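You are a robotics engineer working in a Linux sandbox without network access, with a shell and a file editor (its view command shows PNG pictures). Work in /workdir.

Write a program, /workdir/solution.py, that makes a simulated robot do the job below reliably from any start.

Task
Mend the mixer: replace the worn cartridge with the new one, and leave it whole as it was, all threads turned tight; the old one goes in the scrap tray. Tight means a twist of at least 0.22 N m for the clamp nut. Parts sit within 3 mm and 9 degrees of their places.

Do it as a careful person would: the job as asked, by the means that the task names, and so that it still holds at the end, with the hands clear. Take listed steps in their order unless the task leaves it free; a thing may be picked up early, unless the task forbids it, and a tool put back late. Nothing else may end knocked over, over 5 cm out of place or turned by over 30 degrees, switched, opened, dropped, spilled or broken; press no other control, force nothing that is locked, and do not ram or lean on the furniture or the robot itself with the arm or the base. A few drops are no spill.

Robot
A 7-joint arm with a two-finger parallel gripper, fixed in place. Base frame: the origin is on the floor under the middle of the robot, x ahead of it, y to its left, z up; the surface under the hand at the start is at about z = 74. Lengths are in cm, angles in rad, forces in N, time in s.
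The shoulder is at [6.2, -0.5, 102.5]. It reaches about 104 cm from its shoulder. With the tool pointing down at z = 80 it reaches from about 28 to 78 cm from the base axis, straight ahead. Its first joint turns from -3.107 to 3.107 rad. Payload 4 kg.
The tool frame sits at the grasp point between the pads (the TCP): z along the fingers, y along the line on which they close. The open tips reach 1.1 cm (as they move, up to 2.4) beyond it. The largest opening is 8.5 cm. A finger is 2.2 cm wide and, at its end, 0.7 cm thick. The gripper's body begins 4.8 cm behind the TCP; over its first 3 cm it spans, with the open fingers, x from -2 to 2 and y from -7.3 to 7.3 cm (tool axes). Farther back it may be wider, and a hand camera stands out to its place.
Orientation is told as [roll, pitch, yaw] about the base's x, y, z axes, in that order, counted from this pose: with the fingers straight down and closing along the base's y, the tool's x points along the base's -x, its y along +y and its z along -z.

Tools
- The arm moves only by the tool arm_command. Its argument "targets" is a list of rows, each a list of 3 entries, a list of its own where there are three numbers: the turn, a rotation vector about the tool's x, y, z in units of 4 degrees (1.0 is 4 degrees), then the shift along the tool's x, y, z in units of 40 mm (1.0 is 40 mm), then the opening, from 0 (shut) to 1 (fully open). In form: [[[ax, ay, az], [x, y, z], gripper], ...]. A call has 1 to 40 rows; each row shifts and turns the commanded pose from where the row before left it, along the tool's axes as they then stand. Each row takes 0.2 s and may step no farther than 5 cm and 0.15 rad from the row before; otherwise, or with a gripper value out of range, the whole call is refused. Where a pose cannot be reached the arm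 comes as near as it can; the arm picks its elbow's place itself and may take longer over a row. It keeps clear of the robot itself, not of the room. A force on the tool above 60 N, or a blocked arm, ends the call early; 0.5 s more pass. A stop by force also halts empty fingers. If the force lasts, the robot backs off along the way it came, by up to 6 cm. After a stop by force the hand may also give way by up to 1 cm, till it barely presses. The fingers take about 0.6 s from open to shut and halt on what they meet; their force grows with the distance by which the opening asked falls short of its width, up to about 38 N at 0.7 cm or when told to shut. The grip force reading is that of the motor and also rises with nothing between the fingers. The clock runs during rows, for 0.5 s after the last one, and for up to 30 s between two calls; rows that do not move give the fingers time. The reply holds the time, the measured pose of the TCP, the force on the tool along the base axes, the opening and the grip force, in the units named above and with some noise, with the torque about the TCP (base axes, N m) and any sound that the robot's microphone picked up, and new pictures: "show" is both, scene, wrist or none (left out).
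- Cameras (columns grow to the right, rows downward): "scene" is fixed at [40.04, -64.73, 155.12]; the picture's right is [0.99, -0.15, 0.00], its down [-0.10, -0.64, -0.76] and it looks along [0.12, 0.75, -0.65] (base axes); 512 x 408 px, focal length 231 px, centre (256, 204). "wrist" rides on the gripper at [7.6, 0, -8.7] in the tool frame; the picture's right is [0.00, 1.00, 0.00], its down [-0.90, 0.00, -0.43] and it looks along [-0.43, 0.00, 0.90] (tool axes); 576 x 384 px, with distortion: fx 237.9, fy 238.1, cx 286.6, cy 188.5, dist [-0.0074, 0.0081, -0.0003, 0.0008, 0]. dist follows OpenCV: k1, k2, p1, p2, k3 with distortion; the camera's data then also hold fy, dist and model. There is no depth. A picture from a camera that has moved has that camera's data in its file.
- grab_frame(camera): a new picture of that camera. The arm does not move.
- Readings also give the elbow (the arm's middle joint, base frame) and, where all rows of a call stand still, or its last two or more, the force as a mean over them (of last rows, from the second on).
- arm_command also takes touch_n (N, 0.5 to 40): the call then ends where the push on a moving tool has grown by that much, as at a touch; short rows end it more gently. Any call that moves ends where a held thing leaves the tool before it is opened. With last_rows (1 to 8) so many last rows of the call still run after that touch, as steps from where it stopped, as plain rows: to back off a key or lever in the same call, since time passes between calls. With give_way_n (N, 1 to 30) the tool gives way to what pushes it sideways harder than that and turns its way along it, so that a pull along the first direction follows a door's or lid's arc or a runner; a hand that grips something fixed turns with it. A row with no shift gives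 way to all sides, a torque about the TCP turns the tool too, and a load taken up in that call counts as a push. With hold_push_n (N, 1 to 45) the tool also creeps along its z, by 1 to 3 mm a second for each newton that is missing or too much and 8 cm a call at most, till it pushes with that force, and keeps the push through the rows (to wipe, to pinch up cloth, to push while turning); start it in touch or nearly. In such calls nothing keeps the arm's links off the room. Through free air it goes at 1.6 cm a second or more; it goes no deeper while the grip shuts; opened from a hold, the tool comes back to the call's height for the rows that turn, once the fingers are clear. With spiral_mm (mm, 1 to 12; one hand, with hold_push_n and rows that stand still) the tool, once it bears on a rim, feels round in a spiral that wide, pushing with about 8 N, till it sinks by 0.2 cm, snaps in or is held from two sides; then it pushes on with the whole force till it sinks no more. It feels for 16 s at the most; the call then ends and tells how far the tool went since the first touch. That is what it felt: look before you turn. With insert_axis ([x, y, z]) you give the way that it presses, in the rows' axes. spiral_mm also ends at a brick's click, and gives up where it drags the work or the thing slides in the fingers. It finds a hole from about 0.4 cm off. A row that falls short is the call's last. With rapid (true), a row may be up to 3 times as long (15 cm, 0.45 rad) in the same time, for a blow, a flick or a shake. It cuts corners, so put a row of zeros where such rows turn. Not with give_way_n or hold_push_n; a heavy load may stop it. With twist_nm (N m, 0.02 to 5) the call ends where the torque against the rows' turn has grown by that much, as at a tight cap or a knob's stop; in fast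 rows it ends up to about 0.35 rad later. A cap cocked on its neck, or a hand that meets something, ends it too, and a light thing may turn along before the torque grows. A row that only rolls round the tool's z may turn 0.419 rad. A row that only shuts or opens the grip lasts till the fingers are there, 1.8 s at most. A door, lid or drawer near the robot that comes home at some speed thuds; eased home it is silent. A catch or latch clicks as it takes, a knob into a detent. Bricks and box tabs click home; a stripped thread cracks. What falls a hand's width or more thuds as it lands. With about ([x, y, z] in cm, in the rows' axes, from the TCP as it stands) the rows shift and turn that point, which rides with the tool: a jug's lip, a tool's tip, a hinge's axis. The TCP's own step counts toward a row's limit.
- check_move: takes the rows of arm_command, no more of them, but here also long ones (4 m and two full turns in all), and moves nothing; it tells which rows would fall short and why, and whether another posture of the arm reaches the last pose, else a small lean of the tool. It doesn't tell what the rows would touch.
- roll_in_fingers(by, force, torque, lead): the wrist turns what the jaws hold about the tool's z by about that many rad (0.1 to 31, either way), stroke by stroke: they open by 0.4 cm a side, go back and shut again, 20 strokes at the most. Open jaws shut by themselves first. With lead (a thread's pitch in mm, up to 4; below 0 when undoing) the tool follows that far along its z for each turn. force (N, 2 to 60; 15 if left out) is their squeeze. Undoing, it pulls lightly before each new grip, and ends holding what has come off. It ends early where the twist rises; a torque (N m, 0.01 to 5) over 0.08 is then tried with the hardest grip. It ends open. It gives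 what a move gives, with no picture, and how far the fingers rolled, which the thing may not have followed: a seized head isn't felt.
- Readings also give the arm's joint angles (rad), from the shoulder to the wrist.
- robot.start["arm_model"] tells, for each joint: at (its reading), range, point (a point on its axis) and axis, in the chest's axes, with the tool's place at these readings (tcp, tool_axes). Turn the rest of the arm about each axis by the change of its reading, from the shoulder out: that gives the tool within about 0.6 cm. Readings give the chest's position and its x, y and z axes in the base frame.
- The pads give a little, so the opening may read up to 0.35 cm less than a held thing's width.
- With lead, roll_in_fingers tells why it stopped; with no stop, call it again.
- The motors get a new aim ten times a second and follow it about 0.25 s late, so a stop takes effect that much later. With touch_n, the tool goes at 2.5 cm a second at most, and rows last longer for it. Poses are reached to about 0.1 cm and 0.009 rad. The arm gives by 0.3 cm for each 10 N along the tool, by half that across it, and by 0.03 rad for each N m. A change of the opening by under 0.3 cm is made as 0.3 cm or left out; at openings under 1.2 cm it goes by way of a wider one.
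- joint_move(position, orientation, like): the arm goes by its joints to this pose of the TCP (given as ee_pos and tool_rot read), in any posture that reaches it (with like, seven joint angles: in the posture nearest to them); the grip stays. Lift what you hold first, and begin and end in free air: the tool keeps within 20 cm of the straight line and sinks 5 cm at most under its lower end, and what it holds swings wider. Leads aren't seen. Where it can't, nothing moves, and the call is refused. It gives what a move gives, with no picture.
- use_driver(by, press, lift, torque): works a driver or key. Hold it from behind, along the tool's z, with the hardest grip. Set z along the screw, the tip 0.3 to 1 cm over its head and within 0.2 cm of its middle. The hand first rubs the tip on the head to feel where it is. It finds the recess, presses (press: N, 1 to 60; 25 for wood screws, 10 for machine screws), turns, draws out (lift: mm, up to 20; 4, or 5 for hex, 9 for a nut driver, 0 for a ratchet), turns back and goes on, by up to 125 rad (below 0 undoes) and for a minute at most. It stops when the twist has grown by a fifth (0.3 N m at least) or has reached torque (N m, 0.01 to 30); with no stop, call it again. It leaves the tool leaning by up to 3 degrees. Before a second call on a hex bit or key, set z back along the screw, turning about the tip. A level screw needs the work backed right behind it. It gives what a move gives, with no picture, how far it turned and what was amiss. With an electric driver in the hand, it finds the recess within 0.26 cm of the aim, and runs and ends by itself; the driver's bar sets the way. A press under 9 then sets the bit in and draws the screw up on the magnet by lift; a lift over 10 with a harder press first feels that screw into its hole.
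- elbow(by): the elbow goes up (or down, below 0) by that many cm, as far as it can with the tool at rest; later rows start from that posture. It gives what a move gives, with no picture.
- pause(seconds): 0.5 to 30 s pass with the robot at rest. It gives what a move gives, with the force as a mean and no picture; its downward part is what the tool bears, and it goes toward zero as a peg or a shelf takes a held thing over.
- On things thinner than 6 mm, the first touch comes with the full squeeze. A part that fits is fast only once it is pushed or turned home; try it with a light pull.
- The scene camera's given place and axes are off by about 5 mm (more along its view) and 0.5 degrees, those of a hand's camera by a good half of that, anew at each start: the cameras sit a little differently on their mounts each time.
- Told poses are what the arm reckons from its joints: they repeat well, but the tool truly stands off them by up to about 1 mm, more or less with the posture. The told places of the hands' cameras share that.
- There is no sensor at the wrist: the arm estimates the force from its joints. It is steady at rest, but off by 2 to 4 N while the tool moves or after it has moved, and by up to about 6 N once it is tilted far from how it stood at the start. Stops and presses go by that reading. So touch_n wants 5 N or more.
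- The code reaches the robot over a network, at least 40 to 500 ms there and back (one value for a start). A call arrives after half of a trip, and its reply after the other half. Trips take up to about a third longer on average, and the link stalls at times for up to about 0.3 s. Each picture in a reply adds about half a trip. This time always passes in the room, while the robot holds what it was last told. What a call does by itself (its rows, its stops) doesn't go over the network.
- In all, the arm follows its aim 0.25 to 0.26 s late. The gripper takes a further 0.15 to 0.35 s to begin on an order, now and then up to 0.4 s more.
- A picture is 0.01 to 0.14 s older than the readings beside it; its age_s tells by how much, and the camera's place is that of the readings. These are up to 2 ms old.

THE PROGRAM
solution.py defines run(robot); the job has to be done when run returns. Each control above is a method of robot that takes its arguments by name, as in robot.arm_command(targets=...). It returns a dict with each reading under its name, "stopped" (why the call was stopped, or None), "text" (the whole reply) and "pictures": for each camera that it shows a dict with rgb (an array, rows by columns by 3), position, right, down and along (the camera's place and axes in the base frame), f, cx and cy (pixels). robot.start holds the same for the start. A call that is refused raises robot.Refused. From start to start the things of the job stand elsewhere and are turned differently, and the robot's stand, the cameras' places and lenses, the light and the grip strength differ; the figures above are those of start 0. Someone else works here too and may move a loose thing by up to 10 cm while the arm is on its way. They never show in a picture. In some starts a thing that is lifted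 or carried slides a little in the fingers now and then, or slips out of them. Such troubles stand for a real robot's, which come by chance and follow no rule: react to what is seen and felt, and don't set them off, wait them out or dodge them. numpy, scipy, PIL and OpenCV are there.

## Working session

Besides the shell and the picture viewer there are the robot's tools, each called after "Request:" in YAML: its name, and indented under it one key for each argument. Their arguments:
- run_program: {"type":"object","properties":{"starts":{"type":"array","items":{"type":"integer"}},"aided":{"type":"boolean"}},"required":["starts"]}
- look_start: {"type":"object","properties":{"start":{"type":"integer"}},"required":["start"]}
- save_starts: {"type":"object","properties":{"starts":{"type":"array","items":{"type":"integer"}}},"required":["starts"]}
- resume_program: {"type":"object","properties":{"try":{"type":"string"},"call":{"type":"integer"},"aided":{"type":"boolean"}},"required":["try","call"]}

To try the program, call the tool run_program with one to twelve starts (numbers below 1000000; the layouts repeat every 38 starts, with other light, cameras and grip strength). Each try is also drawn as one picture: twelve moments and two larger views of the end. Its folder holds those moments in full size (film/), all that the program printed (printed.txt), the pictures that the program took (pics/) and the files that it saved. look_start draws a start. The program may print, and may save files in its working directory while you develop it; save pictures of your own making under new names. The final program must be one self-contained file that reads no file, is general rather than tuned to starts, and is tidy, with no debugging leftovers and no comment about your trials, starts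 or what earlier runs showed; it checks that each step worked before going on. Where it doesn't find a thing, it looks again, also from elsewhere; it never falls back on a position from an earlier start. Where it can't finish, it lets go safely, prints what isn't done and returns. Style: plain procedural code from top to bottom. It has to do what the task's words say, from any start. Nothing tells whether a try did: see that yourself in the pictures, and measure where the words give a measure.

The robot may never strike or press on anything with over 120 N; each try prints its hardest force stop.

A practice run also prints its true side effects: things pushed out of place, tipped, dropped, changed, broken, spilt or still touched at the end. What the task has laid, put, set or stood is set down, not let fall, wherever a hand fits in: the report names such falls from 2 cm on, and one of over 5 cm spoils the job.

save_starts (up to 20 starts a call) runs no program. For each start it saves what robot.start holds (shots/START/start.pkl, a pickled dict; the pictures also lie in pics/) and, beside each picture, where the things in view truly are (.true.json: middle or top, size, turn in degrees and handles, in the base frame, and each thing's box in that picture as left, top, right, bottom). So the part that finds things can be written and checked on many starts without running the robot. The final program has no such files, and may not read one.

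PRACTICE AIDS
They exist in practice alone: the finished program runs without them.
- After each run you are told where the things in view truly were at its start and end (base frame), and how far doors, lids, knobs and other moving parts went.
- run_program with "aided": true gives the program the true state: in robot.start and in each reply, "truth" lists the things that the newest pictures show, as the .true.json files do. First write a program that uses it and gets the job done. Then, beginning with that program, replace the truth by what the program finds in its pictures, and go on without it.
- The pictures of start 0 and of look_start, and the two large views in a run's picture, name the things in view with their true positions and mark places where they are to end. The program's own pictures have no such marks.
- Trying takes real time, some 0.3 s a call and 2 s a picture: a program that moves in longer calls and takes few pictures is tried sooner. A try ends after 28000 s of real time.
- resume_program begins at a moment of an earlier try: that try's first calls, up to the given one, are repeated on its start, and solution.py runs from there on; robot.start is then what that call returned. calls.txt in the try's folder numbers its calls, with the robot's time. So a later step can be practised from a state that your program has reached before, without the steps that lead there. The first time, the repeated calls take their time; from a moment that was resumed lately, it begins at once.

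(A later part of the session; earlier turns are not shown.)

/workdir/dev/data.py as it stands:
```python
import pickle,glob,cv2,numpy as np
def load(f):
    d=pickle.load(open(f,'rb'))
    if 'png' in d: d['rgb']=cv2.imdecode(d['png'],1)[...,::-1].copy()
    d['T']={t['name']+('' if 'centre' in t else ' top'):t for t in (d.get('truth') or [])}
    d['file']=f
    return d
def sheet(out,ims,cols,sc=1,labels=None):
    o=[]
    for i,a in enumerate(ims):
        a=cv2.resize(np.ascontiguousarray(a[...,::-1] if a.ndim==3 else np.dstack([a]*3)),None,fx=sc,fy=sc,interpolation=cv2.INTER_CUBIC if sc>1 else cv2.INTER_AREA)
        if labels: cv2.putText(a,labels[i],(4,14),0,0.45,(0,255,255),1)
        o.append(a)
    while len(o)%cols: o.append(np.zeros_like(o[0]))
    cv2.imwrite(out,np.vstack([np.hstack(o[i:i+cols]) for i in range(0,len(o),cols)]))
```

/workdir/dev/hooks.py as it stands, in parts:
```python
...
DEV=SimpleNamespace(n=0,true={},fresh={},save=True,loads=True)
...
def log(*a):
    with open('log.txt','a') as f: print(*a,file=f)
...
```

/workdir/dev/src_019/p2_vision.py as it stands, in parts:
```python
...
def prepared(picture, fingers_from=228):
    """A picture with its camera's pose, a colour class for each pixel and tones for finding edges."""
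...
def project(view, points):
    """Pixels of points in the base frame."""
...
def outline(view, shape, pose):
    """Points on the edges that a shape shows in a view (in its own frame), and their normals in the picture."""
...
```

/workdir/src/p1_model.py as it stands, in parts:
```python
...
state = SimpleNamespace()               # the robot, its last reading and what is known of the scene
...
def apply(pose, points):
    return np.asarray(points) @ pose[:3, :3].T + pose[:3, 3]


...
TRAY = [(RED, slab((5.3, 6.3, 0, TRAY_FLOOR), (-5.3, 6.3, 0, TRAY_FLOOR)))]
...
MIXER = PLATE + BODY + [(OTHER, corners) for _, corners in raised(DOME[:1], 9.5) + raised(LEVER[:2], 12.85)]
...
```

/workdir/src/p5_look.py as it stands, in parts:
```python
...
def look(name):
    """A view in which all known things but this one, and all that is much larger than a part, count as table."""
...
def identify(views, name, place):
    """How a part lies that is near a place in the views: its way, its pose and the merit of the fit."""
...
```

Request:
run_program:
  starts: [8,22,7,9,10,11,13,14,15,16,17,18]
  aided: true

```text
start 8: the program ran to its end; ended at 1102 s after 405 calls; force stops 0; side effects: none; picture: runs/020_start8/film.png
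truly, at the start (base frame, cm): new cartridge middle [75.5, 2.5, 77.9], turned 91.0 degrees; mixer lever middle [69.7, 19.0, 88.6], turned -90.0 degrees; trim dome middle [72.5, 19.0, 85.2], turned -90.0 degrees; scrap tray top [61.3, 8.5, 74.4], turned -162.0 degrees
truly, at the end (base frame, cm): mixer lever middle [69.8, 19.0, 88.6], turned -90.0 degrees; trim dome middle [72.5, 19.0, 85.2], turned -89.0 degrees; worn cartridge middle [61.4, 8.5, 78.3], turned -90.0 degrees; scrap tray top [61.3, 8.5, 74.4], turned -162.0 degrees; scrap tray middle [61.3, 8.5, 75.5], turned -162.0 degrees
Setback: the lever was let go (test).
Setback: the limit ring was let go (test).
Setback: the clamp nut was let go (test).
Setback: the clamp nut is not in sight.
Setback: the clamp nut has slipped.
Setback: the clamp nut was let go (test).
Setback: the limit ring was let go (test).
Setback: the limit ring does not sit in its place.
Setback: the fingers have missed the lever.
The mixer is mended.

start 22: the program ran to its end; ended at 959 s after 365 calls; force stops 0; side effects: none; picture: runs/020_start22/film.png
truly, at the start (base frame, cm): new cartridge middle [61.4, 12.4, 77.9], turned 102.0 degrees; mixer lever middle [69.7, 19.0, 88.6], turned -90.0 degrees; trim dome middle [72.5, 19.0, 85.2], turned -90.0 degrees; scrap tray top [70.5, -11.0, 74.4], turned -90.0 degrees
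truly, at the end (base frame, cm): mixer lever middle [74.3, -15.7, 77.3], turned 5.0 degrees; trim dome middle [72.5, 19.0, 85.2], turned -161.0 degrees; worn cartridge middle [70.9, -12.5, 78.3], turned -90.0 degrees; scrap tray top [70.9, -12.4, 74.4], turned -93.0 degrees; scrap tray middle [70.9, -12.4, 75.5], turned -93.0 degrees
Setback: the lever was let go (test).
Setback: the trim dome was let go (test).
Setback: the fingers have missed the limit ring.
Setback: the hand cannot get at the lever.
Setback: the hand cannot get at the lever.
Setback: the hand cannot get at the lever.
Setback: the hand cannot get at the lever.
Setback: the hand cannot get at the lever.
Setback: the hand cannot get at the lever.
Setback: the hand cannot get at the lever.
Setback: the hand cannot get at the lever.
Setback: the hand cannot get at the lever.
Setback: the hand cannot get at the lever.
Not done: fit the lever.

start 7: the program ran to its end; ended at 837 s after 251 calls; force stops 0; side effects: none; picture: runs/020_start7/film.png
truly, at the start (base frame, cm): new cartridge middle [59.0, -4.3, 77.9], turned -112.0 degrees; mixer lever middle [69.7, 4.0, 88.6], turned -90.0 degrees; trim dome middle [72.5, 4.0, 85.2], turned -90.0 degrees; scrap tray top [70.5, -26.0, 74.4], turned -90.0 degrees
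truly, at the end (base frame, cm): mixer lever middle [69.8, 4.0, 88.6], turned -91.0 degrees; trim dome middle [72.5, 4.0, 85.2], turned -90.0 degrees; worn cartridge middle [70.7, -26.2, 78.3], turned -120.0 degrees; scrap tray top [70.5, -26.0, 74.4], turned -90.0 degrees
The mixer is mended.

start 9: the program ran to its end; ended at 684 s after 285 calls; force stops 0; side effects: none; picture: runs/020_start9/film.png
truly, at the start (base frame, cm): new cartridge middle [67.9, -10.4, 77.9], turned 145.0 degrees; mixer lever middle [59.7, 4.0, 88.6], turned -90.0 degrees; trim dome middle [62.5, 4.0, 85.2], turned -90.0 degrees; scrap tray top [60.5, -26.0, 74.4], turned -90.0 degrees
truly, at the end (base frame, cm): new cartridge middle [67.9, -10.4, 77.9], turned 145.0 degrees; limit ring middle [68.5, 19.0, 74.5], turned -90.0 degrees; mixer lever middle [53.1, -9.5, 75.8], turned -57.0 degrees; clamp nut middle [44.5, 22.0, 74.9], turned 89.0 degrees; trim dome middle [56.5, 19.1, 75.7], turned -90.0 degrees; worn cartridge middle [53.8, -13.7, 75.9], turned -54.0 degrees; scrap tray top [60.5, -26.2, 74.4], turned -89.0 degrees; scrap tray middle [60.5, -26.2, 75.5], turned -89.0 degrees
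Setback: the worn cartridge was let go (test).
Setback: the fingers have missed the worn cartridge.
Setback: the fingers have missed the worn cartridge.
Setback: the fingers have missed the worn cartridge.
Setback: the fingers have missed the worn cartridge.
Setback: the fingers have missed the worn cartridge.
Setback: the fingers have missed the worn cartridge.
Setback: the fingers have missed the worn cartridge.
Setback: the fingers have missed the worn cartridge.
Setback: the hand cannot get at the worn cartridge.
Not done: scrap the worn cartridge, fit the new cartridge, tighten the clamp nut, fit the limit ring, fit the trim dome, fit the lever.

start 10: the program ran to its end; ended at 1095 s after 394 calls; force stops 0; side effects: none; picture: runs/020_start10/film.png
truly, at the start (base frame, cm): new cartridge middle [73.4, 13.8, 77.9], turned 169.0 degrees; mixer lever middle [69.7, 4.0, 88.6], turned -90.0 degrees; trim dome middle [72.5, 4.0, 85.2], turned -90.0 degrees; scrap tray top [61.6, -15.8, 74.4], turned 9.0 degrees; scrap tray middle [61.6, -15.8, 75.5], turned 9.0 degrees
truly, at the end (base frame, cm): mixer lever middle [69.8, 4.0, 88.6], turned -90.0 degrees; trim dome middle [72.5, 4.0, 85.2], turned -90.0 degrees; worn cartridge middle [63.5, -17.6, 76.1], turned -121.0 degrees; scrap tray top [61.6, -15.8, 74.4], turned 9.0 degrees; scrap tray middle [61.6, -15.8, 75.5], turned 9.0 degrees
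Setback: the trim dome was let go (test).
Setback: the trim dome is not in sight.
Setback: the worn cartridge was let go (test).
Setback: the new cartridge has slipped.
Setback: the limit ring was let go (test).
The mixer is mended.

start 11: the program ran to its end; ended at 874 s after 297 calls; force stops 0; side effects: none; picture: runs/020_start11/film.png
truly, at the start (base frame, cm): new cartridge middle [46.0, 1.2, 77.9], turned -50.0 degrees; mixer lever middle [59.7, 14.0, 88.6], turned -90.0 degrees; trim dome middle [62.5, 14.0, 85.2], turned -90.0 degrees; scrap tray top [69.4, 2.8, 74.4], turned 111.0 degrees
truly, at the end (base frame, cm): mixer lever middle [59.8, 14.1, 88.6], turned -90.0 degrees; trim dome middle [62.5, 14.0, 85.2], turned -90.0 degrees; worn cartridge middle [69.6, 2.7, 78.3], turned -90.0 degrees; scrap tray top [69.4, 2.8, 74.4], turned 111.0 degrees; scrap tray middle [69.4, 2.8, 75.5], turned 111.0 degrees
Setback: the trim dome was let go (test).
Setback: the clamp nut was let go (test).
Setback: the clamp nut was let go (test).
The mixer is mended.

start 13: the program ran to its end; ended at 1770 s after 687 calls; force stops 0; side effects: mx worn was dropped, not set down; picture: runs/020_start13/film.png
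truly, at the start (base frame, cm): new cartridge middle [53.4, -7.4, 77.9], turned -58.0 degrees; mixer lever middle [59.7, -1.0, 88.6], turned -90.0 degrees; trim dome middle [62.5, -1.0, 85.2], turned -90.0 degrees; scrap tray top [64.9, -20.3, 74.4], turned 128.0 degrees
truly, at the end (base frame, cm): new cartridge middle [62.7, -0.9, 84.9], turned -90.0 degrees; mixer lever middle [23.0, 3.8, 75.2], turned 111.0 degrees; trim dome middle [62.5, -1.0, 85.2], turned -90.0 degrees; worn cartridge middle [63.0, -23.8, 76.1], turned -125.0 degrees; scrap tray top [64.9, -20.6, 74.4], turned 128.0 degrees
Setback: the worn cartridge was let go (test).
Setback: the new cartridge was let go (test).
Setback: the new cartridge was let go (test).
Setback: the new cartridge has slipped.
Setback: the limit ring was let go (test).
Setback: the lever was let go (test).
Setback: the lever is not in sight.
Setback: the fingers have missed the lever.
Setback: the lever is not in sight.
Setback: the fingers have missed the lever.
Setback: the lever is not in sight.
Setback: the fingers have missed the lever.
Setback: the lever is not in sight.
Setback: the fingers have missed the lever.
Setback: the lever is not in sight.
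Not done: fit the lever.

start 14: the program ran to its end; ended at 997 s after 379 calls; force stops 0; side effects: mx worn was dropped, not set down; picture: runs/020_start14/film.png
truly, at the start (base frame, cm): new cartridge middle [65.9, -7.9, 77.9], turned -32.0 degrees; mixer lever middle [59.7, 4.0, 88.6], turned -90.0 degrees; trim dome middle [62.5, 4.0, 85.2], turned -90.0 degrees; scrap tray top [60.5, -26.0, 74.4], turned -90.0 degrees
truly, at the end (base frame, cm): mixer lever middle [59.8, 4.0, 88.6], turned -90.0 degrees; trim dome middle [62.5, 4.0, 85.2], turned -91.0 degrees; worn cartridge middle [61.5, -26.5, 76.1], turned 177.0 degrees; scrap tray top [60.5, -26.5, 74.4], turned -91.0 degrees; scrap tray middle [60.5, -26.5, 75.5], turned -91.0 degrees
Setback: the worn cartridge was let go (test).
Setback: the new cartridge was let go (test).
Setback: the arm does not get to its aim.
Setback: the arm was stopped: stopped in row 7: the arm was blocked (hand on something outside); the commanded pose is now the measured one.
Setback: the limit ring was let go (test).
Setback: the fingers have missed the trim dome.
Setback: the trim dome was let go (test).
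Setback: the trim dome does not go in.
The mixer is mended.

start 15: the program ran to its end; ended at 720 s after 249 calls; force stops 0; side effects: none; picture: runs/020_start15/film.png
truly, at the start (base frame, cm): new cartridge middle [70.8, -18.7, 77.9], turned 84.0 degrees; mixer lever middle [64.7, 4.0, 88.6], turned -90.0 degrees; trim dome middle [67.5, 4.0, 85.2], turned -90.0 degrees; scrap tray top [55.8, -11.1, 74.4], turned 37.0 degrees; scrap tray middle [55.8, -11.1, 75.5], turned 37.0 degrees
truly, at the end (base frame, cm): mixer lever middle [64.8, 4.0, 88.6], turned -90.0 degrees; trim dome middle [67.5, 4.0, 85.2], turned -90.0 degrees; worn cartridge middle [56.0, -11.1, 78.3], turned -90.0 degrees; scrap tray top [55.8, -11.1, 74.4], turned 37.0 degrees; scrap tray middle [55.8, -11.1, 75.5], turned 37.0 degrees
Setback: the clamp nut was let go (test).
The mixer is mended.

start 16: the program ran to its end; ended at 977 s after 332 calls; force stops 0; side effects: none; picture: runs/020_start16/film.png
truly, at the start (base frame, cm): new cartridge middle [53.5, 13.3, 77.9], turned 97.0 degrees; mixer lever middle [64.7, 19.0, 88.6], turned -90.0 degrees; trim dome middle [67.5, 19.0, 85.2], turned -90.0 degrees; scrap tray top [65.5, -11.0, 74.4], turned -90.0 degrees
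truly, at the end (base frame, cm): mixer lever middle [64.8, 19.0, 88.6], turned -90.0 degrees; trim dome middle [67.5, 19.0, 85.2], turned -90.0 degrees; worn cartridge middle [65.6, -11.1, 78.3], turned -90.0 degrees; scrap tray top [65.5, -11.0, 74.4], turned -90.0 degrees; scrap tray middle [65.5, -11.0, 75.5], turned -90.0 degrees
Setback: the clamp nut was let go (test).
Setback: the clamp nut is not in sight.
Setback: the clamp nut has not come off its thread.
Setback: the clamp nut is not in sight.
Setback: the fingers have missed the limit ring.
The mixer is mended.

start 17: the program ran to its end; ended at 560 s after 230 calls; force stops 0; side effects: none; picture: runs/020_start17/film.png
truly, at the start (base frame, cm): new cartridge middle [68.6, -16.2, 77.9], turned -70.0 degrees; mixer lever middle [64.7, 4.0, 88.6], turned -90.0 degrees; trim dome middle [67.5, 4.0, 85.2], turned -90.0 degrees; scrap tray top [65.5, -26.0, 74.4], turned -90.0 degrees
truly, at the end (base frame, cm): new cartridge middle [67.8, 4.2, 87.4], turned -91.0 degrees; limit ring middle [46.1, 18.0, 74.5], turned -90.0 degrees; mixer lever middle [58.9, 19.1, 75.8], turned -90.0 degrees; clamp nut middle [65.9, 33.0, 74.9], turned -29.0 degrees; trim dome middle [55.5, -8.2, 75.7], turned -95.0 degrees; worn cartridge middle [65.6, -26.2, 78.3], turned -120.0 degrees; scrap tray top [65.5, -26.0, 74.4], turned -90.0 degrees
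Setback: the trim dome was let go (test).
Setback: the limit ring was let go (test).
Setback: the clamp nut was let go (test).
Setback: the new cartridge was let go (test).
Setback: the new cartridge is not in sight.
Setback: the fingers meet something on the way down to the new cartridge.
Setback: the new cartridge is not in sight.
Setback: the fingers meet something on the way down to the new cartridge.
Setback: the new cartridge is not in sight.
Setback: the fingers meet something on the way down to the new cartridge.
Setback: the new cartridge is not in sight.
Setback: the fingers meet something on the way down to the new cartridge.
Setback: the new cartridge is not in sight.
Not done: fit the new cartridge, tighten the clamp nut, fit the limit ring, fit the trim dome, fit the lever.

start 18: the program ran to its end; ended at 791 s after 317 calls; force stops 0; side effects: mx scrap tipped; mx scrap was pushed out of place; picture: runs/020_start18/film.png
truly, at the start (base frame, cm): new cartridge middle [64.5, -8.5, 77.9], turned 52.0 degrees; mixer lever middle [59.7, 4.0, 88.6], turned -90.0 degrees; trim dome middle [62.5, 4.0, 85.2], turned -90.0 degrees; scrap tray top [60.5, -26.0, 74.4], turned -90.0 degrees
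truly, at the end (base frame, cm): 
Setback: the trim dome was let go (test).
Setback: the worn cartridge was let go (test).
Setback: the fingers have missed the worn cartridge.
Setback: the scrap tray has been moved.
Setback: the worn cartridge was let go (test).
Setback: the worn cartridge meets something on the way down.
Setback: the worn cartridge meets something on the way down.
Setback: the scrap tray has been moved.
Setback: the scrap tray has been moved.
Setback: the scrap tray has been moved.
Setback: the scrap tray has been moved.
Not done: scrap the worn cartridge, fit the new cartridge, tighten the clamp nut, fit the limit ring, fit the trim dome, fit the lever.
```

```bash
cd /workdir && cat > dev/L <<'E'
#!/bin/bash
grep -v "^      \.\|   way\|^LOAD\|hover share\|^plate\|^mixer\|^MIXER" runs/$1/log.txt | cut -c1-${2:-150}
E
chmod +x dev/L; echo == 18; dev/L 020_start18 | tail -32; echo == 9; dev/L 020_start9 | tail -32 | head -14
```

```text
== 18
SIGHT scrap tray merit 0.00 up [0. 0. 1.] [ 51.87 -33.69] 
SIGHT scrap tray merit 0.42 up [0. 0. 1.] [55.21 22.07] 
SIGHT worn cartridge merit 0.76 up [1. 0. 0.] [46.13 32.26] 
PLAN worn cartridge [48.03 32.34 77.15  3.18  0.    0.  ] -> [56.71 22.47 77.55  4.71  0.    0.  ]
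   put down worn cartridge 4.16
SETBACK the worn cartridge meets something on the way down
   put down worn cartridge -0.01
SIGHT scrap tray merit 0.47 up [0. 0. 1.] [55.35 22.  ] 
SIGHT worn cartridge merit 0.76 up [1. 0. 0.] [ 62.56 -20.08] 
PLAN worn cartridge [ 64.2  -21.03  77.15   2.62   0.     0.  ] -> [56.85 22.4  77.55  4.71  0.    0.  ]
   put down worn cartridge 4.22
SETBACK the worn cartridge meets something on the way down
   put down worn cartridge 0.06
SIGHT scrap tray merit 0.51 up [0. 0. 1.] [55.39 21.81] 
SIGHT worn cartridge merit 0.79 up [1. 0. 0.] [ 62.48 -20.07] 
PLAN worn cartridge [ 63.86 -20.89  77.12   2.6    0.21   0.  ] -> [56.89 21.92 77.52  4.71  0.21  0.  ]
SETBACK the scrap tray has been moved
   put down worn cartridge -0.03
SIGHT scrap tray merit 0.49 up [0. 0. 1.] [55.37 21.81] 
SIGHT worn cartridge merit 0.77 up [1. 0. 0.] [ 62.47 -19.96] 
PLAN worn cartridge [ 63.86 -20.76  77.12   2.62   0.21   0.  ] -> [56.87 21.92 77.52  4.71  0.21  0.  ]
SETBACK the scrap tray has been moved
   put down worn cartridge 0.05
SIGHT scrap tray merit 0.47 up [0. 0. 1.] [55.38 21.81] 
SIGHT worn cartridge merit 0.75 up [1. 0. 0.] [ 62.56 -20.05] 
PLAN worn cartridge [ 63.95 -20.85  77.12   2.62   0.21   0.  ] -> [56.88 21.92 77.52  4.71  0.21  0.  ]
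SETBACK the scrap tray has been moved
   put down worn cartridge -0.07
SIGHT scrap tray merit 0.51 up [0. 0. 1.] [55.4  21.78] 
SIGHT worn cartridge merit 0.76 up [1. 0. 0.] [ 62.55 -20.08] 
PLAN worn cartridge [ 63.94 -20.89  77.12   2.61   0.21   0.  ] -> [56.9  21.89 77.52  4.71  0.21  0.  ]
SETBACK the scrap tray has been moved
== 9
SETBACK the fingers have missed the worn cartridge
SIGHT scrap tray merit 0.78 up [0. 0. 1.] [ 60.33 -26.16] err [-0.17  0.04  0.4 ] yaw err 89.8 true tilt 0
SIGHT worn cartridge merit 0.80 up [1. 0. 0.] [ 58.7  -14.78] err [-0.1  -0.02 -0.  ] yaw err -166.6 true tilt 90
PLAN worn cartridge [ 57.14 -16.    78.57   3.52   0.    -0.4 ] -> [ 59.93 -25.57  78.96   3.14  -0.    -0.  ]
SETBACK the fingers have missed the worn cartridge
SIGHT scrap tray merit 0.85 up [0. 0. 1.] [ 60.34 -26.17] err [-0.16  0.03  0.4 ] yaw err 89.8 true tilt 0
SIGHT worn cartridge merit 0.81 up [1. 0. 0.] [ 58.58 -14.22] err [-0.01  0.02 -0.  ] yaw err -177.9 true tilt 90
PLAN worn cartridge [ 57.29 -15.32  78.77   3.61  -0.19  -0.41] -> [ 60.23 -25.49  79.13   3.14  -0.21   0.  ]
SETBACK the fingers have missed the worn cartridge
SIGHT scrap tray merit 0.85 up [0. 0. 1.] [ 60.35 -26.18] err [-0.15  0.02  0.4 ] yaw err 89.8 true tilt 0
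SIGHT worn cartridge merit 0.73 up [1. 0. 0.] [ 58.09 -13.22] err [-0.04 -0.03 -0.  ] yaw err 134.9 true tilt 90
PLAN worn cartridge [ 56.66 -14.59  79.06   3.63   0.    -0.4 ] -> [ 59.94 -25.4   79.41   3.14  -0.     0.  ]
SETBACK the fingers have missed the worn cartridge
SIGHT scrap tray merit 0.88 up [0. 0. 1.] [ 60.36 -26.16] err [-0.14  0.04  0.4 ] yaw err 89.8 true tilt 0
```

View /workdir/runs/020_start18/film.png

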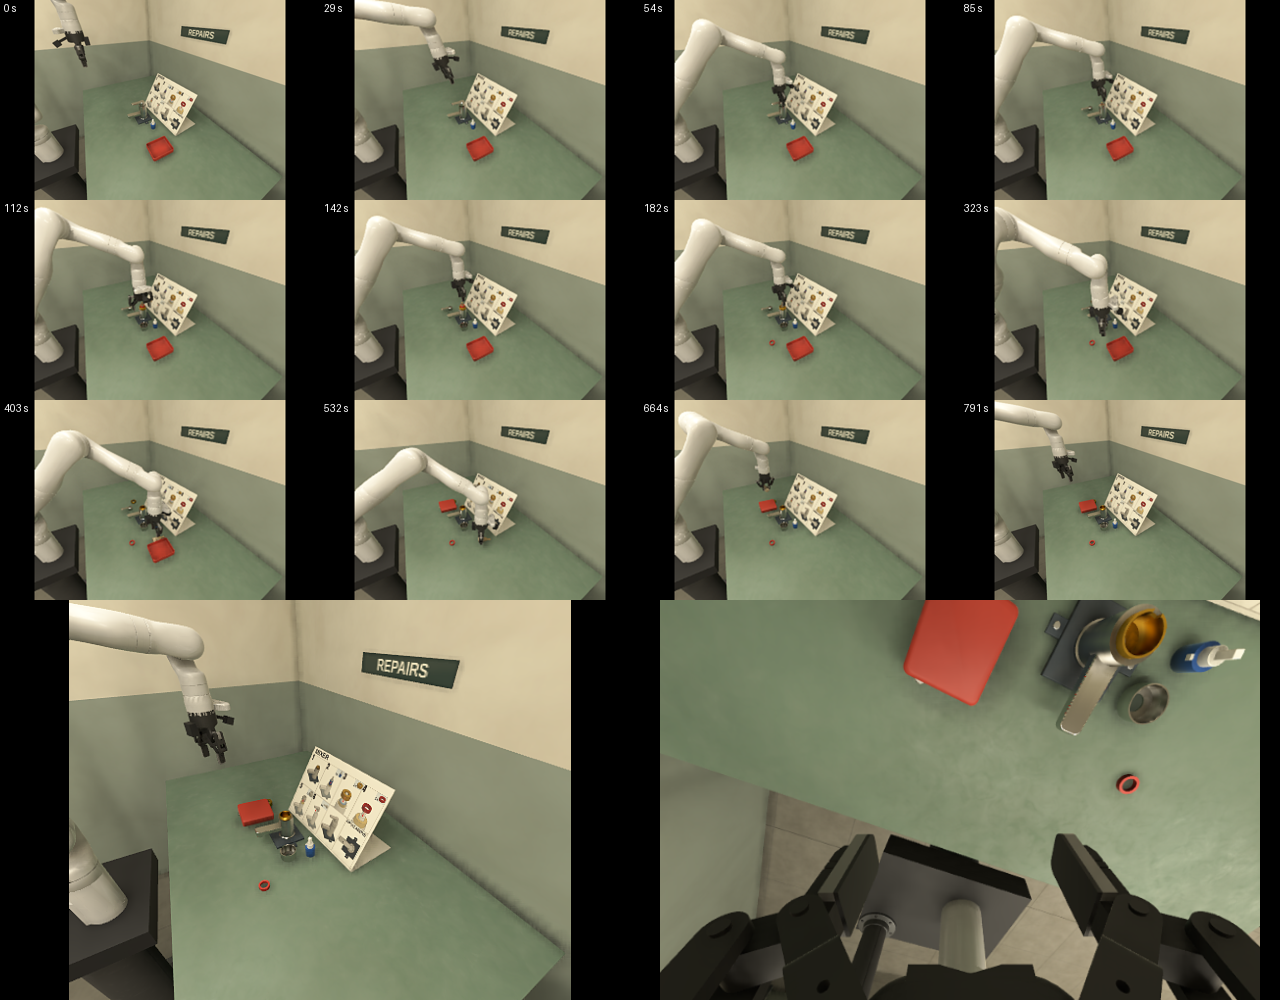

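```bash
cd /workdir && awk '/DROP worn/{c++} c==1||c==2' runs/020_start18/log.txt | grep -v "   way\|picture\|look_from" | cut -c1-185 | head -48; echo == 9; dev/L 020_start9 | grep -A12 "DROP worn"
```

```text
DROP worn cartridge [ -1.4 -19.1  19.6] w 2.19
SETBACK the worn cartridge was let go (test)
SIGHT scrap tray merit 0.77 up [0. 0. 1.] [ 60.43 -26.03] 
SIGHT worn cartridge merit 0.85 up [1. 0. 0.] [ 60.05 -16.5 ] 
PLAN worn cartridge [ 61.04 -16.5   78.89   3.11   0.71   0.54] -> [ 61.63 -27.17  79.2    4.19   0.79   0.  ]
      . travel<pick_up t 364.6 p [61.05, -16.51, 93.41] [-0.002, 0.004, 3.114] F [1.7, 1.1, 2.0] w 5.92 j [-0.3  0.7  0.1  1.2 -0.1  1.2  0.3]  
      . travel<pick_up t 366.8 p [60.98, -16.49, 93.38] [0.541, 0.71, 3.113] F [1.1, -1.1, 0.6] w 5.92 j [ 0.7  0.7  1.   2.1  0.3 -0.  -0.6]  
      . pick_up<scrap t 370.6 p [61.0, -16.59, 85.85] [0.543, 0.71, 3.115] F [1.4, -0.8, 0.4] w 5.92 j [ 0.6  0.9  1.   2.1  0.2 -0.2 -0.6]  
   hover share 0.67
      . lower<grasp t 372.7 p [61.02, -16.56, 82.85] [0.543, 0.709, 3.098] F [0.7, -0.8, 1.1] w 5.92 j [ 0.6  1.   1.   2.1  0.2 -0.3 -0.7]  
      . lower<grasp t 376.5 p [61.09, -16.49, 78.89] [0.543, 0.709, 3.098] F [1.2, -0.3, 2.5] w 5.92 j [ 0.6  1.1  0.9  2.1  0.2 -0.3 -0.7]  
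      . grasp<pick_up t 378.0 p [60.99, -16.55, 78.87] [0.543, 0.709, 3.098] F [1.8, -0.8, 0.7] w 0.0 j [ 0.6  1.1  0.9  2.1  0.2 -0.3 -0.7] stopped in row 2: the held thing left the to
      . let_go<grasp t 379.7 p [60.99, -16.52, 78.89] [0.543, 0.709, 3.098] F [1.9, -1.2, 0.7] w 5.92 j [ 0.6  1.1  0.9  2.1  0.2 -0.3 -0.7]  
SETBACK the fingers have missed the worn cartridge
SIGHT scrap tray merit 0.32 up [0. 0. 1.] [ 59.46 -26.12] 
SIGHT worn cartridge merit 0.65 up [1. 0. 0.] [ 59.02 -20.05] 
PLAN worn cartridge [ 60.92 -20.11  77.55   3.11   0.     0.  ] -> [ 59.6  -27.07  77.55   2.62   0.     0.  ]
      . travel<pick_up t 399.2 p [60.95, -20.1, 93.51] [0.004, 0.0, 3.11] F [1.2, 0.9, 0.9] w 5.92 j [-0.3  0.7  0.1  1.1 -0.   1.3  0.4]  
      . pick_up<scrap t 403.4 p [60.95, -20.1, 84.46] [0.004, 0.0, 3.106] F [1.2, 0.1, 1.8] w 5.92 j [-0.3  0.8  0.1  1.3 -0.1  1.1  0.4]  
   hover share 0.69
      . lower<grasp t 405.5 p [60.91, -20.1, 81.54] [0.004, 0.0, 3.106] F [1.9, -0.2, 2.3] w 5.92 j [-0.3  0.9  0.1  1.3 -0.1  1.   0.4]  
      . lower<grasp t 409.3 p [60.89, -20.12, 77.56] [-0.005, 0.002, 3.107] F [0.2, -0.5, 0.4] w 5.92 j [-0.3  0.9  0.1  1.3 -0.1  0.9  0.4]  
      . grasp<pick_up t 415.1 p [60.9, -20.13, 77.6] [-0.007, 0.002, 3.107] F [0.0, -0.3, 0.6] w 3.76 j [-0.3  0.9  0.1  1.3 -0.1  0.9  0.4]  
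      . travel<put_down t 417.4 p [60.85, -20.12, 93.43] [-0.007, 0.002, 3.107] F [1.7, -1.1, -0.8] w 3.76 j [-0.3  0.7  0.1  1.1 -0.1  1.3  0.4]  
      . travel<put_down t 418.8 p [59.7, -27.02, 93.46] [0.002, -0.004, 2.618] F [1.4, 0.5, 0.4] w 3.76 j [-0.4  0.8  0.2  1.  -0.1  1.3  0. ]  
SETBACK the scrap tray has been moved
      . travel<put_down t 423.1 p [53.33, 23.16, 93.36] [0.002, 0.0, -2.771] F [2.4, -0.3, 1.5] w 4.76 j [ 0.4  0.6 -0.1  1.4  0.   1.2 -0.1]  ['heard: thud']
      . travel<put_down t 426.7 p [53.23, 23.14, 93.37] [0.0, 0.0, -2.773] F [1.5, 0.7, 1.4] w 4.76 j [ 0.4  0.6 -0.1  1.4  0.   1.2 -0.1]  
DROP worn cartridge [-9.2 19.1 19.4] w 4.76
SETBACK the worn cartridge was let go (test)
SIGHT scrap tray merit 0.00 up [0. 0. 1.] [ 51.87 -33.69] 
SIGHT scrap tray merit 0.42 up [0. 0. 1.] [55.21 22.07] 
SIGHT worn cartridge merit 0.76 up [1. 0. 0.] [46.13 32.26] 
PLAN worn cartridge [48.03 32.34 77.15  3.18  0.    0.  ] -> [56.71 22.47 77.55  4.71  0.    0.  ]
      . travel<pick_up t 457.5 p [48.02, 32.32, 93.54] [-0.005, 0.002, -3.101] F [1.3, -1.9, 2.5] w 5.92 j [ 0.6  0.6 -0.   1.4 -0.   1.2 -0.6]  
      . pick_up<scrap t 461.9 p [48.01, 32.35, 84.16] [0.002, -0.003, -3.107] F [2.2, 0.5, 3.6] w 5.92 j [ 0.7  0.7 -0.   1.5  0.   0.9 -0.6]  
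   hover share 0.63
      . lower<grasp t 464.2 p [48.04, 32.33, 81.2] [0.002, -0.002, -3.089] F [0.9, 0.4, 2.4] w 5.92 j [ 0.7  0.8 -0.   1.5  0.   0.9 -0.6]  
      . lower<grasp t 468.2 p [48.04, 32.34, 77.08] [0.002, -0.002, -3.089] F [1.7, -1.0, 1.6] w 5.92 j [ 0.7  0.8 -0.   1.5  0.   0.8 -0.6]  
      . grasp<pick_up t 469.9 p [48.05, 32.34, 77.12] [0.002, -0.002, -3.096] F [1.5, -0.2, 2.8] w 3.49 j [ 0.7  0.8 -0.   1.5  0.   0.8 -0.6]  
      . travel<put_down t 472.3 p [47.97, 32.31, 93.52] [0.002, -0.002, -3.096] F [1.8, 1.8, 0.4] w 3.49 j [ 0.7  0.6 -0.   1.4  0.   1.2 -0.6]  
      . travel<put_down t 475.1 p [56.7, 22.5, 93.54] [0.002, 0.003, -1.575] F [1.1, -0.7, 0.5] w 3.49 j [ 0.2  0.7 -0.4  1.3  0.2  1.2  1. ]  
      . lower<put_down t 481.0 p [56.68, 22.52, 81.66] [0.002, 0.005, -1.567] F [-0.7, 1.2, 5.4] w 3.49 j [ 0.2  0.8 -0.3  1.4  0.3  0.9  0.9]  
      . lower<put_down t 482.3 p [56.68, 22.57, 81.64] [0.002, 0.004, -1.567] F [-0.4, 0.2, 2.7] w 3.49 j [ 0.2  0.8 -0.3  1.4  0.3  0.9  0.9] stopped in row 4: the force on the tool ch
   put down worn cartridge 4.16
SETBACK the worn cartridge meets something on the way down
      . travel<put_down t 484.2 p [56.64, 22.54, 93.46] [0.002, 0.004, -1.567] F [2.2, -0.3, -1.0] w 3.49 j [ 0.2  0.7 -0.4  1.3  0.2  1.2  1. ]  
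      . travel<put_down t 487.9 p [63.93, -20.88, 93.59] [0.002, 0.003, 2.622] F [1.6, 0.7, 0.8] w 3.49 j [-0.3  0.8  0.2  1.  -0.1  1.4 -0.1]  
== 9
DROP worn cartridge [ -1.6 -24.5  19.4] w 2.21
SETBACK the worn cartridge was let go (test)
SIGHT scrap tray merit 0.88 up [0. 0. 1.] [ 60.35 -26.18] err [-0.15  0.02  0.4 ] yaw err 89.8 true tilt 0
SIGHT worn cartridge merit 0.77 up [1. 0. 0.] [ 58.35 -14.2 ] err [-0.01 -0.13  0.1 ] yaw err -157.8 true tilt 90
PLAN worn cartridge [ 56.82 -15.45  78.81   3.55   0.    -0.4 ] -> [ 59.95 -25.49  79.18   3.14  -0.     0.  ]
SETBACK the fingers have missed the worn cartridge
SIGHT scrap tray merit 0.78 up [0. 0. 1.] [ 60.33 -26.16] err [-0.17  0.04  0.4 ] yaw err 89.8 true tilt 0
SIGHT worn cartridge merit 0.80 up [1. 0. 0.] [ 58.7  -14.78] err [-0.1  -0.02 -0.  ] yaw err -166.6 true tilt 90
PLAN worn cartridge [ 57.14 -16.    78.57   3.52   0.    -0.4 ] -> [ 59.93 -25.57  78.96   3.14  -0.    -0.  ]
SETBACK the fingers have missed the worn cartridge
SIGHT scrap tray merit 0.85 up [0. 0. 1.] [ 60.34 -26.17] err [-0.16  0.03  0.4 ] yaw err 89.8 true tilt 0
SIGHT worn cartridge merit 0.81 up [1. 0. 0.] [ 58.58 -14.22] err [-0.01  0.02 -0.  ] yaw err -177.9 true tilt 90
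PLAN worn cartridge [ 57.29 -15.32  78.77   3.61  -0.19  -0.41] -> [ 60.23 -25.49  79.13   3.14  -0.21   0.  ]
```

```bash
cd /workdir && echo == 14; grep -B7 -A3 "does not get to\|arm was stopped" runs/020_start14/log.txt | grep -v "   way" | cut -c1-270 | head -30; dev/L 020_start14 | grep -A9 "DROP new"; echo == 16; dev/L 020_start16 | grep -A16 "DROP clamp"; echo == 10;  dev/L 020_start10 | grep -A9 "DROP trim"; echo == 22; dev/L 020_start22 | grep -A2 "DROP"; echo == 13;  dev/L 020_start13 | grep -A3 "DROP lever"; echo == 8; dev/L 020_start8 | grep -A9 "DROP limit" | tail -10
```

```text
== 14
      . let_go<put_down t 489.6 p [71.05, -8.85, 76.48] [0.007, 1.147, 1.578] F [-0.2, 5.4, 0.0] w 5.92 j [ 0.5  1.6  0.9  0.7  0.2  1.4 -1.9]  
      . put_down<install t 491.9 p [71.22, -5.82, 77.96] [-0.004, 1.152, 1.573] F [5.5, -5.5, -0.9] w 5.88 j [ 0.6  1.5  0.9  0.7  0.2  1.4 -1.9]  
      . put_down<install t 492.9 p [71.15, -5.84, 77.94] [0.011, 1.15, 1.581] F [5.3, -13.7, -6.7] w 5.81 j [ 0.5  1.5  0.9  0.7  0.2  1.4 -1.9]  
      . put_down<install t 494.0 p [71.2, -5.8, 78.02] [0.0, 1.154, 1.576] F [11.8, -20.0, -7.4] w 5.77 j [ 0.6  1.5  0.9  0.7  0.2  1.4 -1.9]  
      . put_down<install t 495.0 p [71.19, -5.77, 77.98] [0.0, 1.147, 1.574] F [15.8, -28.8, -11.7] w 5.71 j [ 0.6  1.5  0.9  0.7  0.2  1.4 -1.9]  
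      . put_down<install t 496.0 p [71.23, -5.7, 77.97] [-0.002, 1.15, 1.576] F [17.6, -34.7, -12.8] w 5.67 j [ 0.6  1.5  0.9  0.7  0.2  1.4 -1.9]  
      . put_down<install t 497.1 p [71.18, -5.72, 77.97] [0.002, 1.15, 1.574] F [20.8, -41.8, -14.5] w 5.6 j [ 0.6  1.5  0.9  0.7  0.2  1.4 -1.9]  
SETBACK the arm does not get to its aim
      . travel<look_from t 499.0 p [71.77, -5.17, 79.45] [0.216, 1.204, 1.814] F [7.6, 2.7, 1.3] w 5.92 j [ 0.5  1.6  0.9  0.6  0.3  1.5 -1.9] stopped in row 7: the arm was blocked (hand on something outside); the ['stops so far: 1']
SETBACK the arm was stopped: stopped in row 7: the arm was blocked (hand on something outside); the commanded pose is now the measured one
      . travel<look_from t 501.2 p [71.49, -5.24, 93.29] [0.208, 1.201, 1.814] F [-0.1, 2.7, 0.1] w 5.92 j [ 0.6  1.3  0.9  0.7  0.3  1.5 -1.7]  ['stops so far: 1']
      . travel<look_from t 503.6 p [71.57, -5.23, 93.59] [-0.005, 0.002, 1.819] F [-1.1, -0.3, 1.0] w 8.5 j [ 0.   1.   0.3  0.7 -0.3  1.5 -1.1]  ['stops so far: 1']
      . travel<look_from t 506.1 p [63.98, -9.81, 93.5] [-0.003, 0.005, 2.981] F [-0.7, 0.3, -1.8] w 8.5 j [-0.1  0.7  0.1  1.1 -0.1  1.3  0.1]  ['stops so far: 1']
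DROP new cartridge [  3.4 -12.1  19.5] w 2.17
SETBACK the new cartridge was let go (test)
SIGHT new cartridge merit 0.70 up [1. 0. 0.] [67.93 -8.34] err [-0.02 -0.22  0.2 ] yaw err -5.0 true tilt 90
PLAN new cartridge [69.82 -8.58 77.15  3.02  0.   -0.  ] -> [ 70.15 -10.08  77.15   3.67   0.     0.  ]
   put down new cartridge 0.03
SIGHT new cartridge merit 0.73 up [1. 0. 0.] [ 68.58 -10.94] err [ 0.15 -0.22  0.2 ] yaw err 2.8 true tilt 90
PLAN new cartridge [70.48 -9.28 77.98  3.49 -0.38  0.43] -> [71.09 -8.78 76.47  1.57  1.15  0.  ]
   put down new cartridge 0.11
SETBACK the arm does not get to its aim
SETBACK the arm was stopped: stopped in row 7: the arm was blocked (hand on something outside); the commanded pose is now the measured one
== 16
DROP clamp nut [-0.  -0.  16.5] w 6.0
SETBACK the clamp nut was let go (test)
SETBACK the clamp nut is not in sight
SETBACK the clamp nut has not come off its thread
SETBACK the clamp nut is not in sight
   put down clamp nut -0.27
SIGHT clamp nut merit 0.95 up [0. 0. 1.] [70.57  4.04] err [ 0.07 -0.06 -0.07] yaw err -118.0 true tilt 0
PLAN clamp nut [70.57  4.04 76.5   3.14  0.    0.  ] -> [67.5  19.01 86.1   3.14  0.    0.  ]
   entry clamp nut 1.08
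   after spiral 0.53
   pressed home clamp nut 0.04
SIGHT limit ring merit 0.90 up [0. 0. 1.] [46.59 22.  ] err [-0.01  0.   -0.02] yaw err 0.2 true tilt 0
PLAN limit ring [46.59 22.   76.55  3.67  0.    0.  ] -> [67.5  19.01 87.85  3.67 -0.    0.  ]
SETBACK the fingers have missed the limit ring
SIGHT limit ring merit 0.89 up [0. 0. 1.] [41.44 27.4 ] err [ 0.04 -0.   -0.02] yaw err 0.1 true tilt 0
PLAN limit ring [41.44 27.4  76.55  3.67  0.    0.  ] -> [67.5  19.01 87.85  3.67 -0.    0.  ]
   entry limit ring 0.03
== 10
DROP trim dome [-0.  -0.  17.5] w 6.77
SETBACK the trim dome was let go (test)
SIGHT trim dome merit 0.05 up [1. 0. 0.] [ 59.88 -20.05] err [-14.24 -24.34  -8.16] yaw err -50.7 true tilt 0
SIGHT trim dome merit 0.01 up [0. 0. 1.] [22.43 43.4 ] err [-50.07  39.4   -9.66] yaw err 0.1 true tilt 0
SIGHT trim dome merit 0.08 up [1. 0. 0.] [28.7  30.55] err [-43.25  25.01  -8.56] yaw err -69.4 true tilt 0
SIGHT trim dome merit 0.06 up [1. 0. 0.] [ 58.51 -13.17] err [-14.25 -15.55  -8.16] yaw err -81.5 true tilt 0
SIGHT trim dome merit 0.02 up [1. 0. 0.] [28.87 54.9 ] err [-45.27  50.9   -8.56] yaw err -178.5 true tilt 0
SIGHT trim dome merit 0.04 up [0. 0. 1.] [84.62 13.98] err [12.12  9.98 -9.66] yaw err 0.1 true tilt 0
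SIGHT trim dome merit 0.04 up [-0. -0. -1.] [ 57.63 -11.72] err [-14.87 -15.72  -9.26] yaw err -179.9 true tilt 0
SIGHT trim dome merit 0.00 up [0. 0. 1.] [ 86.14 -23.99] err [ 13.64 -27.99  -9.66] yaw err 0.1 true tilt 0
== 22
DROP lever [ -2.  -10.   19.4] w 5.21
SETBACK the lever was let go (test)
SIGHT lever merit 0.29 up [0.13 0.99 0.  ] [83.19  0.51] err [ 7.64 19.14 -1.69] yaw err 166.0 true tilt 89
--
DROP trim dome [ -2.6 -12.5  19.5] w 6.69
SETBACK the trim dome was let go (test)
SIGHT trim dome merit 0.23 up [1. 0. 0.] [80.73  1.34] err [26.97  2.97  1.04] yaw err 163.8 true tilt 180
== 13
DROP lever [-0.   0.1 18. ] w 5.16
SETBACK the lever was let go (test)
SIGHT lever merit 0.19 up [0.13 0.99 0.  ] [ 78.95 -11.24] err [ 56.74 -18.12   0.41] yaw err -128.7 true tilt 176
SIGHT lever merit 0.11 up [ 0.13 -0.99  0.  ] [ 57.84 -19.07] err [ 35.74 -25.92   0.81] yaw err -62.2 true tilt 176
== 8
DROP limit ring [-25.2   8.6  10. ] w 4.65
SETBACK the limit ring was let go (test)
SIGHT limit ring merit 0.90 up [0. 0. 1.] [47.25 27.05] err [-0.05 -0.05 -0.02] yaw err 158.3 true tilt 180
PLAN limit ring [47.25 27.05 76.55  3.67  0.    0.  ] -> [72.48 19.   87.85  3.67 -0.    0.  ]
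   entry limit ring 0.01
   pressed home limit ring 0.33
SETBACK the limit ring does not sit in its place
   put down limit ring 0.04
SIGHT limit ring merit 0.92 up [0. 0. 1.] [69.56 -5.06] err [-0.04 -0.06 -0.02] yaw err 160.1 true tilt 180
PLAN limit ring [69.56 -5.06 76.55  3.14  0.   -0.  ] -> [72.48 19.   87.85  3.14  0.    0.  ]
```

```bash
cd /workdir && grep -h "SIGHT scrap" runs/019_*/log.txt runs/020_*/log.txt | awk '{m=$5; print m}' | sort | uniq -c | tr '\n' ' '; echo; grep -H "SIGHT scrap" runs/019_*/log.txt runs/020_*/log.txt | python -c "
import sys,re
for l in sys.stdin:
    m=re.search(r'err \[(.*?)\]',l)
    if m and max(abs(float(x)) for x in m[1].split()[:2])>0.25: print(l.strip()[:140])
"; grep -h "grasp<" runs/019_*/log.txt runs/020_*/log.txt | grep "^      . grasp" | sed 's/.* w \([0-9.]*\) .*/\1/' | sort -n | uniq -c | awk '{printf "%s:%s ",$2,$1}'
```

```text
      1 0.00       1 0.24       1 0.28       1 0.32       1 0.42       2 0.47       1 0.49       3 0.51       1 0.56       1 0.57       2 0.58       3 0.59       1 0.60       5 0.61       3 0.62       3 0.63       1 0.64       1 0.65       3 0.66       1 0.67       1 0.68       2 0.69       2 0.70       1 0.71       1 0.72       3 0.73       1 0.74       1 0.75       3 0.77       3 0.78       2 0.79       1 0.82       3 0.85       2 0.86       3 0.87       3 0.88 
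runs/019_start21/log.txt:SIGHT scrap tray merit 0.51 up [0. 0. 1.] [ 60.   -14.63] err [-0.9   0.27  0.  ] yaw err -90.5 true tilt 0
runs/019_start21/log.txt:SIGHT scrap tray merit 0.28 up [0. 0. 1.] [ 58.8  -14.29] err [-2.1   0.61  0.  ] yaw err -90.5 true tilt 0
runs/020_start22/log.txt:SIGHT scrap tray merit 0.24 up [0. 0. 1.] [ 68.51 -12.37] err [-2.39  0.03  0.4 ] yaw err 90.5 true tilt 0
0.0:15 0.68:1 0.99:33 1.0:13 1.01:9 3.33:3 3.35:2 3.38:3 3.39:15 3.4:22 3.41:3 3.43:5 3.46:2 3.48:2 3.49:1 3.76:1 3.99:18 4.0:19 4.01:5 4.72:2 4.75:6 4.76:8 4.77:2 4.79:14 4.8:17 5.4:1 5.41:1 5.43:1 5.44:2 5.45:2 5.47:14 5.48:11 5.49:14 
```

```bash
cd /workdir && grep -B9 "SIGHT scrap tray merit 0.51\|SIGHT scrap tray merit 0.28" runs/019_start21/log.txt | grep -v "travel" | cut -c1-120; grep -B7 "SIGHT scrap tray merit 0.32" runs/020_start18/log.txt | grep -v travel | cut -c1-100;  grep -B7 "SIGHT scrap tray merit 0.24" runs/020_start22/log.txt | grep -v travel | cut -c1-100; grep -B8 "has not come off" runs/020_start16/log.txt | cut -c1-280; dev/L 020_start8 | grep -A4 "does not sit" | tail -3;  dev/L 020_start8 | grep "home limit"
```

```text
      . picture 9 survey_mixer-find_mixer
MIXER share 0.60 [62.42  3.99] err (array([-0.08, -0.01]), np.float64(-0.1)) mount [-0.1   0.05 -0.11] [ 0.1  -0.09  1.0
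      . picture 10 look_from-likely_places
      . picture 11 look_from-inspect
      . picture 12 look_from-inspect
   way [0. 0. 1.] 0.62 0.66 [ 60.   -14.63]
SIGHT scrap tray merit 0.51 up [0. 0. 1.] [ 60.   -14.63] err [-0.9   0.27  0.  ] yaw err -90.5 true tilt 0
--
   way [0. 0. 1.] 0.96 0.93 [47.49 28.01]
   way [1. 0. 0.] 0.17 0.52 [47.1  27.85]
   way [-0. -0. -1.] 0.81 0.92 [47.49 28.  ]
SIGHT clamp nut merit 0.92 up [0. 0. 1.] [47.49 28.01] err [-0.11  0.01 -0.07] yaw err -178.8 true tilt 0
      . picture 46 look_from-inspect
      . picture 47 look_from-inspect
   way [0. 0. 1.] 0.37 0.56 [ 58.8  -14.29]
SIGHT scrap tray merit 0.28 up [0. 0. 1.] [ 58.8  -14.29] err [-2.1   0.61  0.  ] yaw err -90.5 true tilt 0
      . picture 45 look_from-inspect
      . picture 46 look_from-inspect
   way [0. 0. 1.] 0.43 0.56 [ 59.46 -26.12]
SIGHT scrap tray merit 0.32 up [0. 0. 1.] [ 59.46 -26.12] 
   way [-0. -0. -1.] 0.79 0.92 [60.67 30.91]
SIGHT clamp nut merit 0.89 up [0. 0. 1.] [60.68 30.91] err [ 0.08 -0.09 -0.07] yaw err 1.0 true tilt
      . picture 44 look_from-inspect
      . picture 45 look_from-inspect
   way [0. 0. 1.] 0.34 0.5 [ 68.51 -12.37]
SIGHT scrap tray merit 0.24 up [0. 0. 1.] [ 68.51 -12.37] err [-2.39  0.03  0.4 ] yaw err 90.5 true 
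      . picture 55 look_from-likely_places
SETBACK the clamp nut is not in sight
      . travel<take_off t 495.2 p [67.37, 19.07, 93.45] [0.003, -0.004, -3.14] F [0.5, -0.2, 0.8] w 7.21 j [ 0.2  0.9 -0.2  0.8  0.1  1.5 -0.4]  
      . lower<grasp t 497.2 p [67.46, 19.1, 90.06] [0.003, -0.004, -3.14] F [0.9, 0.6, 2.0] w 7.21 j [ 0.2  0.9 -0.2  0.8  0.1  1.4 -0.4]  
      . lower<grasp t 501.1 p [67.47, 19.03, 86.06] [0.0, 0.002, -3.14] F [0.0, 1.2, 1.0] w 7.21 j [ 0.2  1.  -0.2  0.9  0.2  1.3 -0.4]  
      . grasp<take_off t 503.3 p [67.49, 19.07, 86.15] [-0.001, 0.002, -3.14] F [0.3, 1.4, 0.2] w 4.79 j [ 0.2  1.  -0.2  0.9  0.1  1.3 -0.4]  
      . turn_nut<take_off t 552.2 p [67.44, 18.91, 86.28] [0.0, 0.004, -2.108] F [0.7, 1.4, -0.5] w 7.07 j [ 0.2  1.  -0.3  0.9  0.3  1.3  0.6] it turns too hard, or the strokes slip, at about 0.94 N m ['fingers rolled: -3.718', 'strokes: 6']
      . let_go<take_off t 553.2 p [67.44, 18.92, 86.29] [0.0, 0.004, -2.108] F [0.7, 1.4, -0.5] w 7.07 j [ 0.2  1.  -0.3  0.9  0.3  1.3  0.6]  
SETBACK the clamp nut has not come off its thread
SIGHT limit ring merit 0.92 up [0. 0. 1.] [69.56 -5.06] err [-0.04 -0.06 -0.02] yaw err 160.1 true tilt 180
PLAN limit ring [69.56 -5.06 76.55  3.14  0.   -0.  ] -> [72.48 19.   87.85  3.14  0.    0.  ]
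   entry limit ring -0.0
   pressed home limit ring 0.33
   pressed home limit ring 0.08
```

```bash
cd /workdir && cat > dev/off.py <<'E'
import glob,sys,numpy as np,cv2
sys.path.insert(0,'dev')
from data import load as dload, sheet
exec(''.join(l for f in sorted(glob.glob('src/p*.py')) for l in open(f) if '#DEV' not in l))
np.set_printoptions(precision=2,suppress=True,linewidth=200)
PAL=np.uint8([(60,140,60),(70,70,110),(230,230,230),(220,40,40),(220,170,30),(40,80,230),(0,0,0),(255,0,255),(0,0,0)])
def pic(run,n): return dload(glob.glob(f'runs/{run}/{n:03d}_*.pkl')[0])
def restore(d):
    state.mount=d['mount']; state.mixer=d['mixer']; state.poses=dict(d['poses']); state.failed=[]
    state.load=d['load'] and SimpleNamespace(**d['load']); state.reading=d
    state.bare=np.ones((241,241),bool)
def relook(d,name):
    global snap
    restore(d); snap=lambda: prepared(d)
    return look(name)
def draw(view,shape,pose,im=None,col=(255,255,0)):
    im=view['rgb'].copy() if im is None else im
    pts,_=outline(view,shape,pose)
    if len(pts):
        for x,y in np.round(project(view,apply(pose,pts))).astype(int):
            if 0<=x<im.shape[1] and 0<=y<im.shape[0]: im[y,x]=col
    return im
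E
cat > dev/t1.py <<'E'
exec(open('dev/off.py').read())
ims=[]
for run,n in (('019_start21',11),('019_start21',46),('020_start18',45),('020_start22',44)):
    vs=[relook(pic(run,k),'scrap tray') for k in (n,n+1)]
    place=state.poses['scrap tray'][:3,3] if 'scrap tray' in state.poses else np.array([60.9,-14.9,74])
    s=identify(vs,'scrap tray',place); print(s.merit,s.pose[:3,3])
    ims+=[draw(vs[0],TRAY,s.pose)[:260,130:450],PAL[vs[0]['colours']][:260,130:450],draw(vs[1],TRAY,s.pose)[:260,130:450],PAL[vs[1]['colours']][:260,130:450]]
sheet('/tmp/t1.png',ims,4)
E
python dev/t1.py
```

```text
0.5074067428490587 [ 60.01 -14.63  74.  ]
0.2753747316932063 [ 58.77 -14.28  74.  ]
0.3207472433724769 [ 59.46 -26.12  74.4 ]
0.23566901428143489 [ 68.51 -12.37  74.4 ]
```

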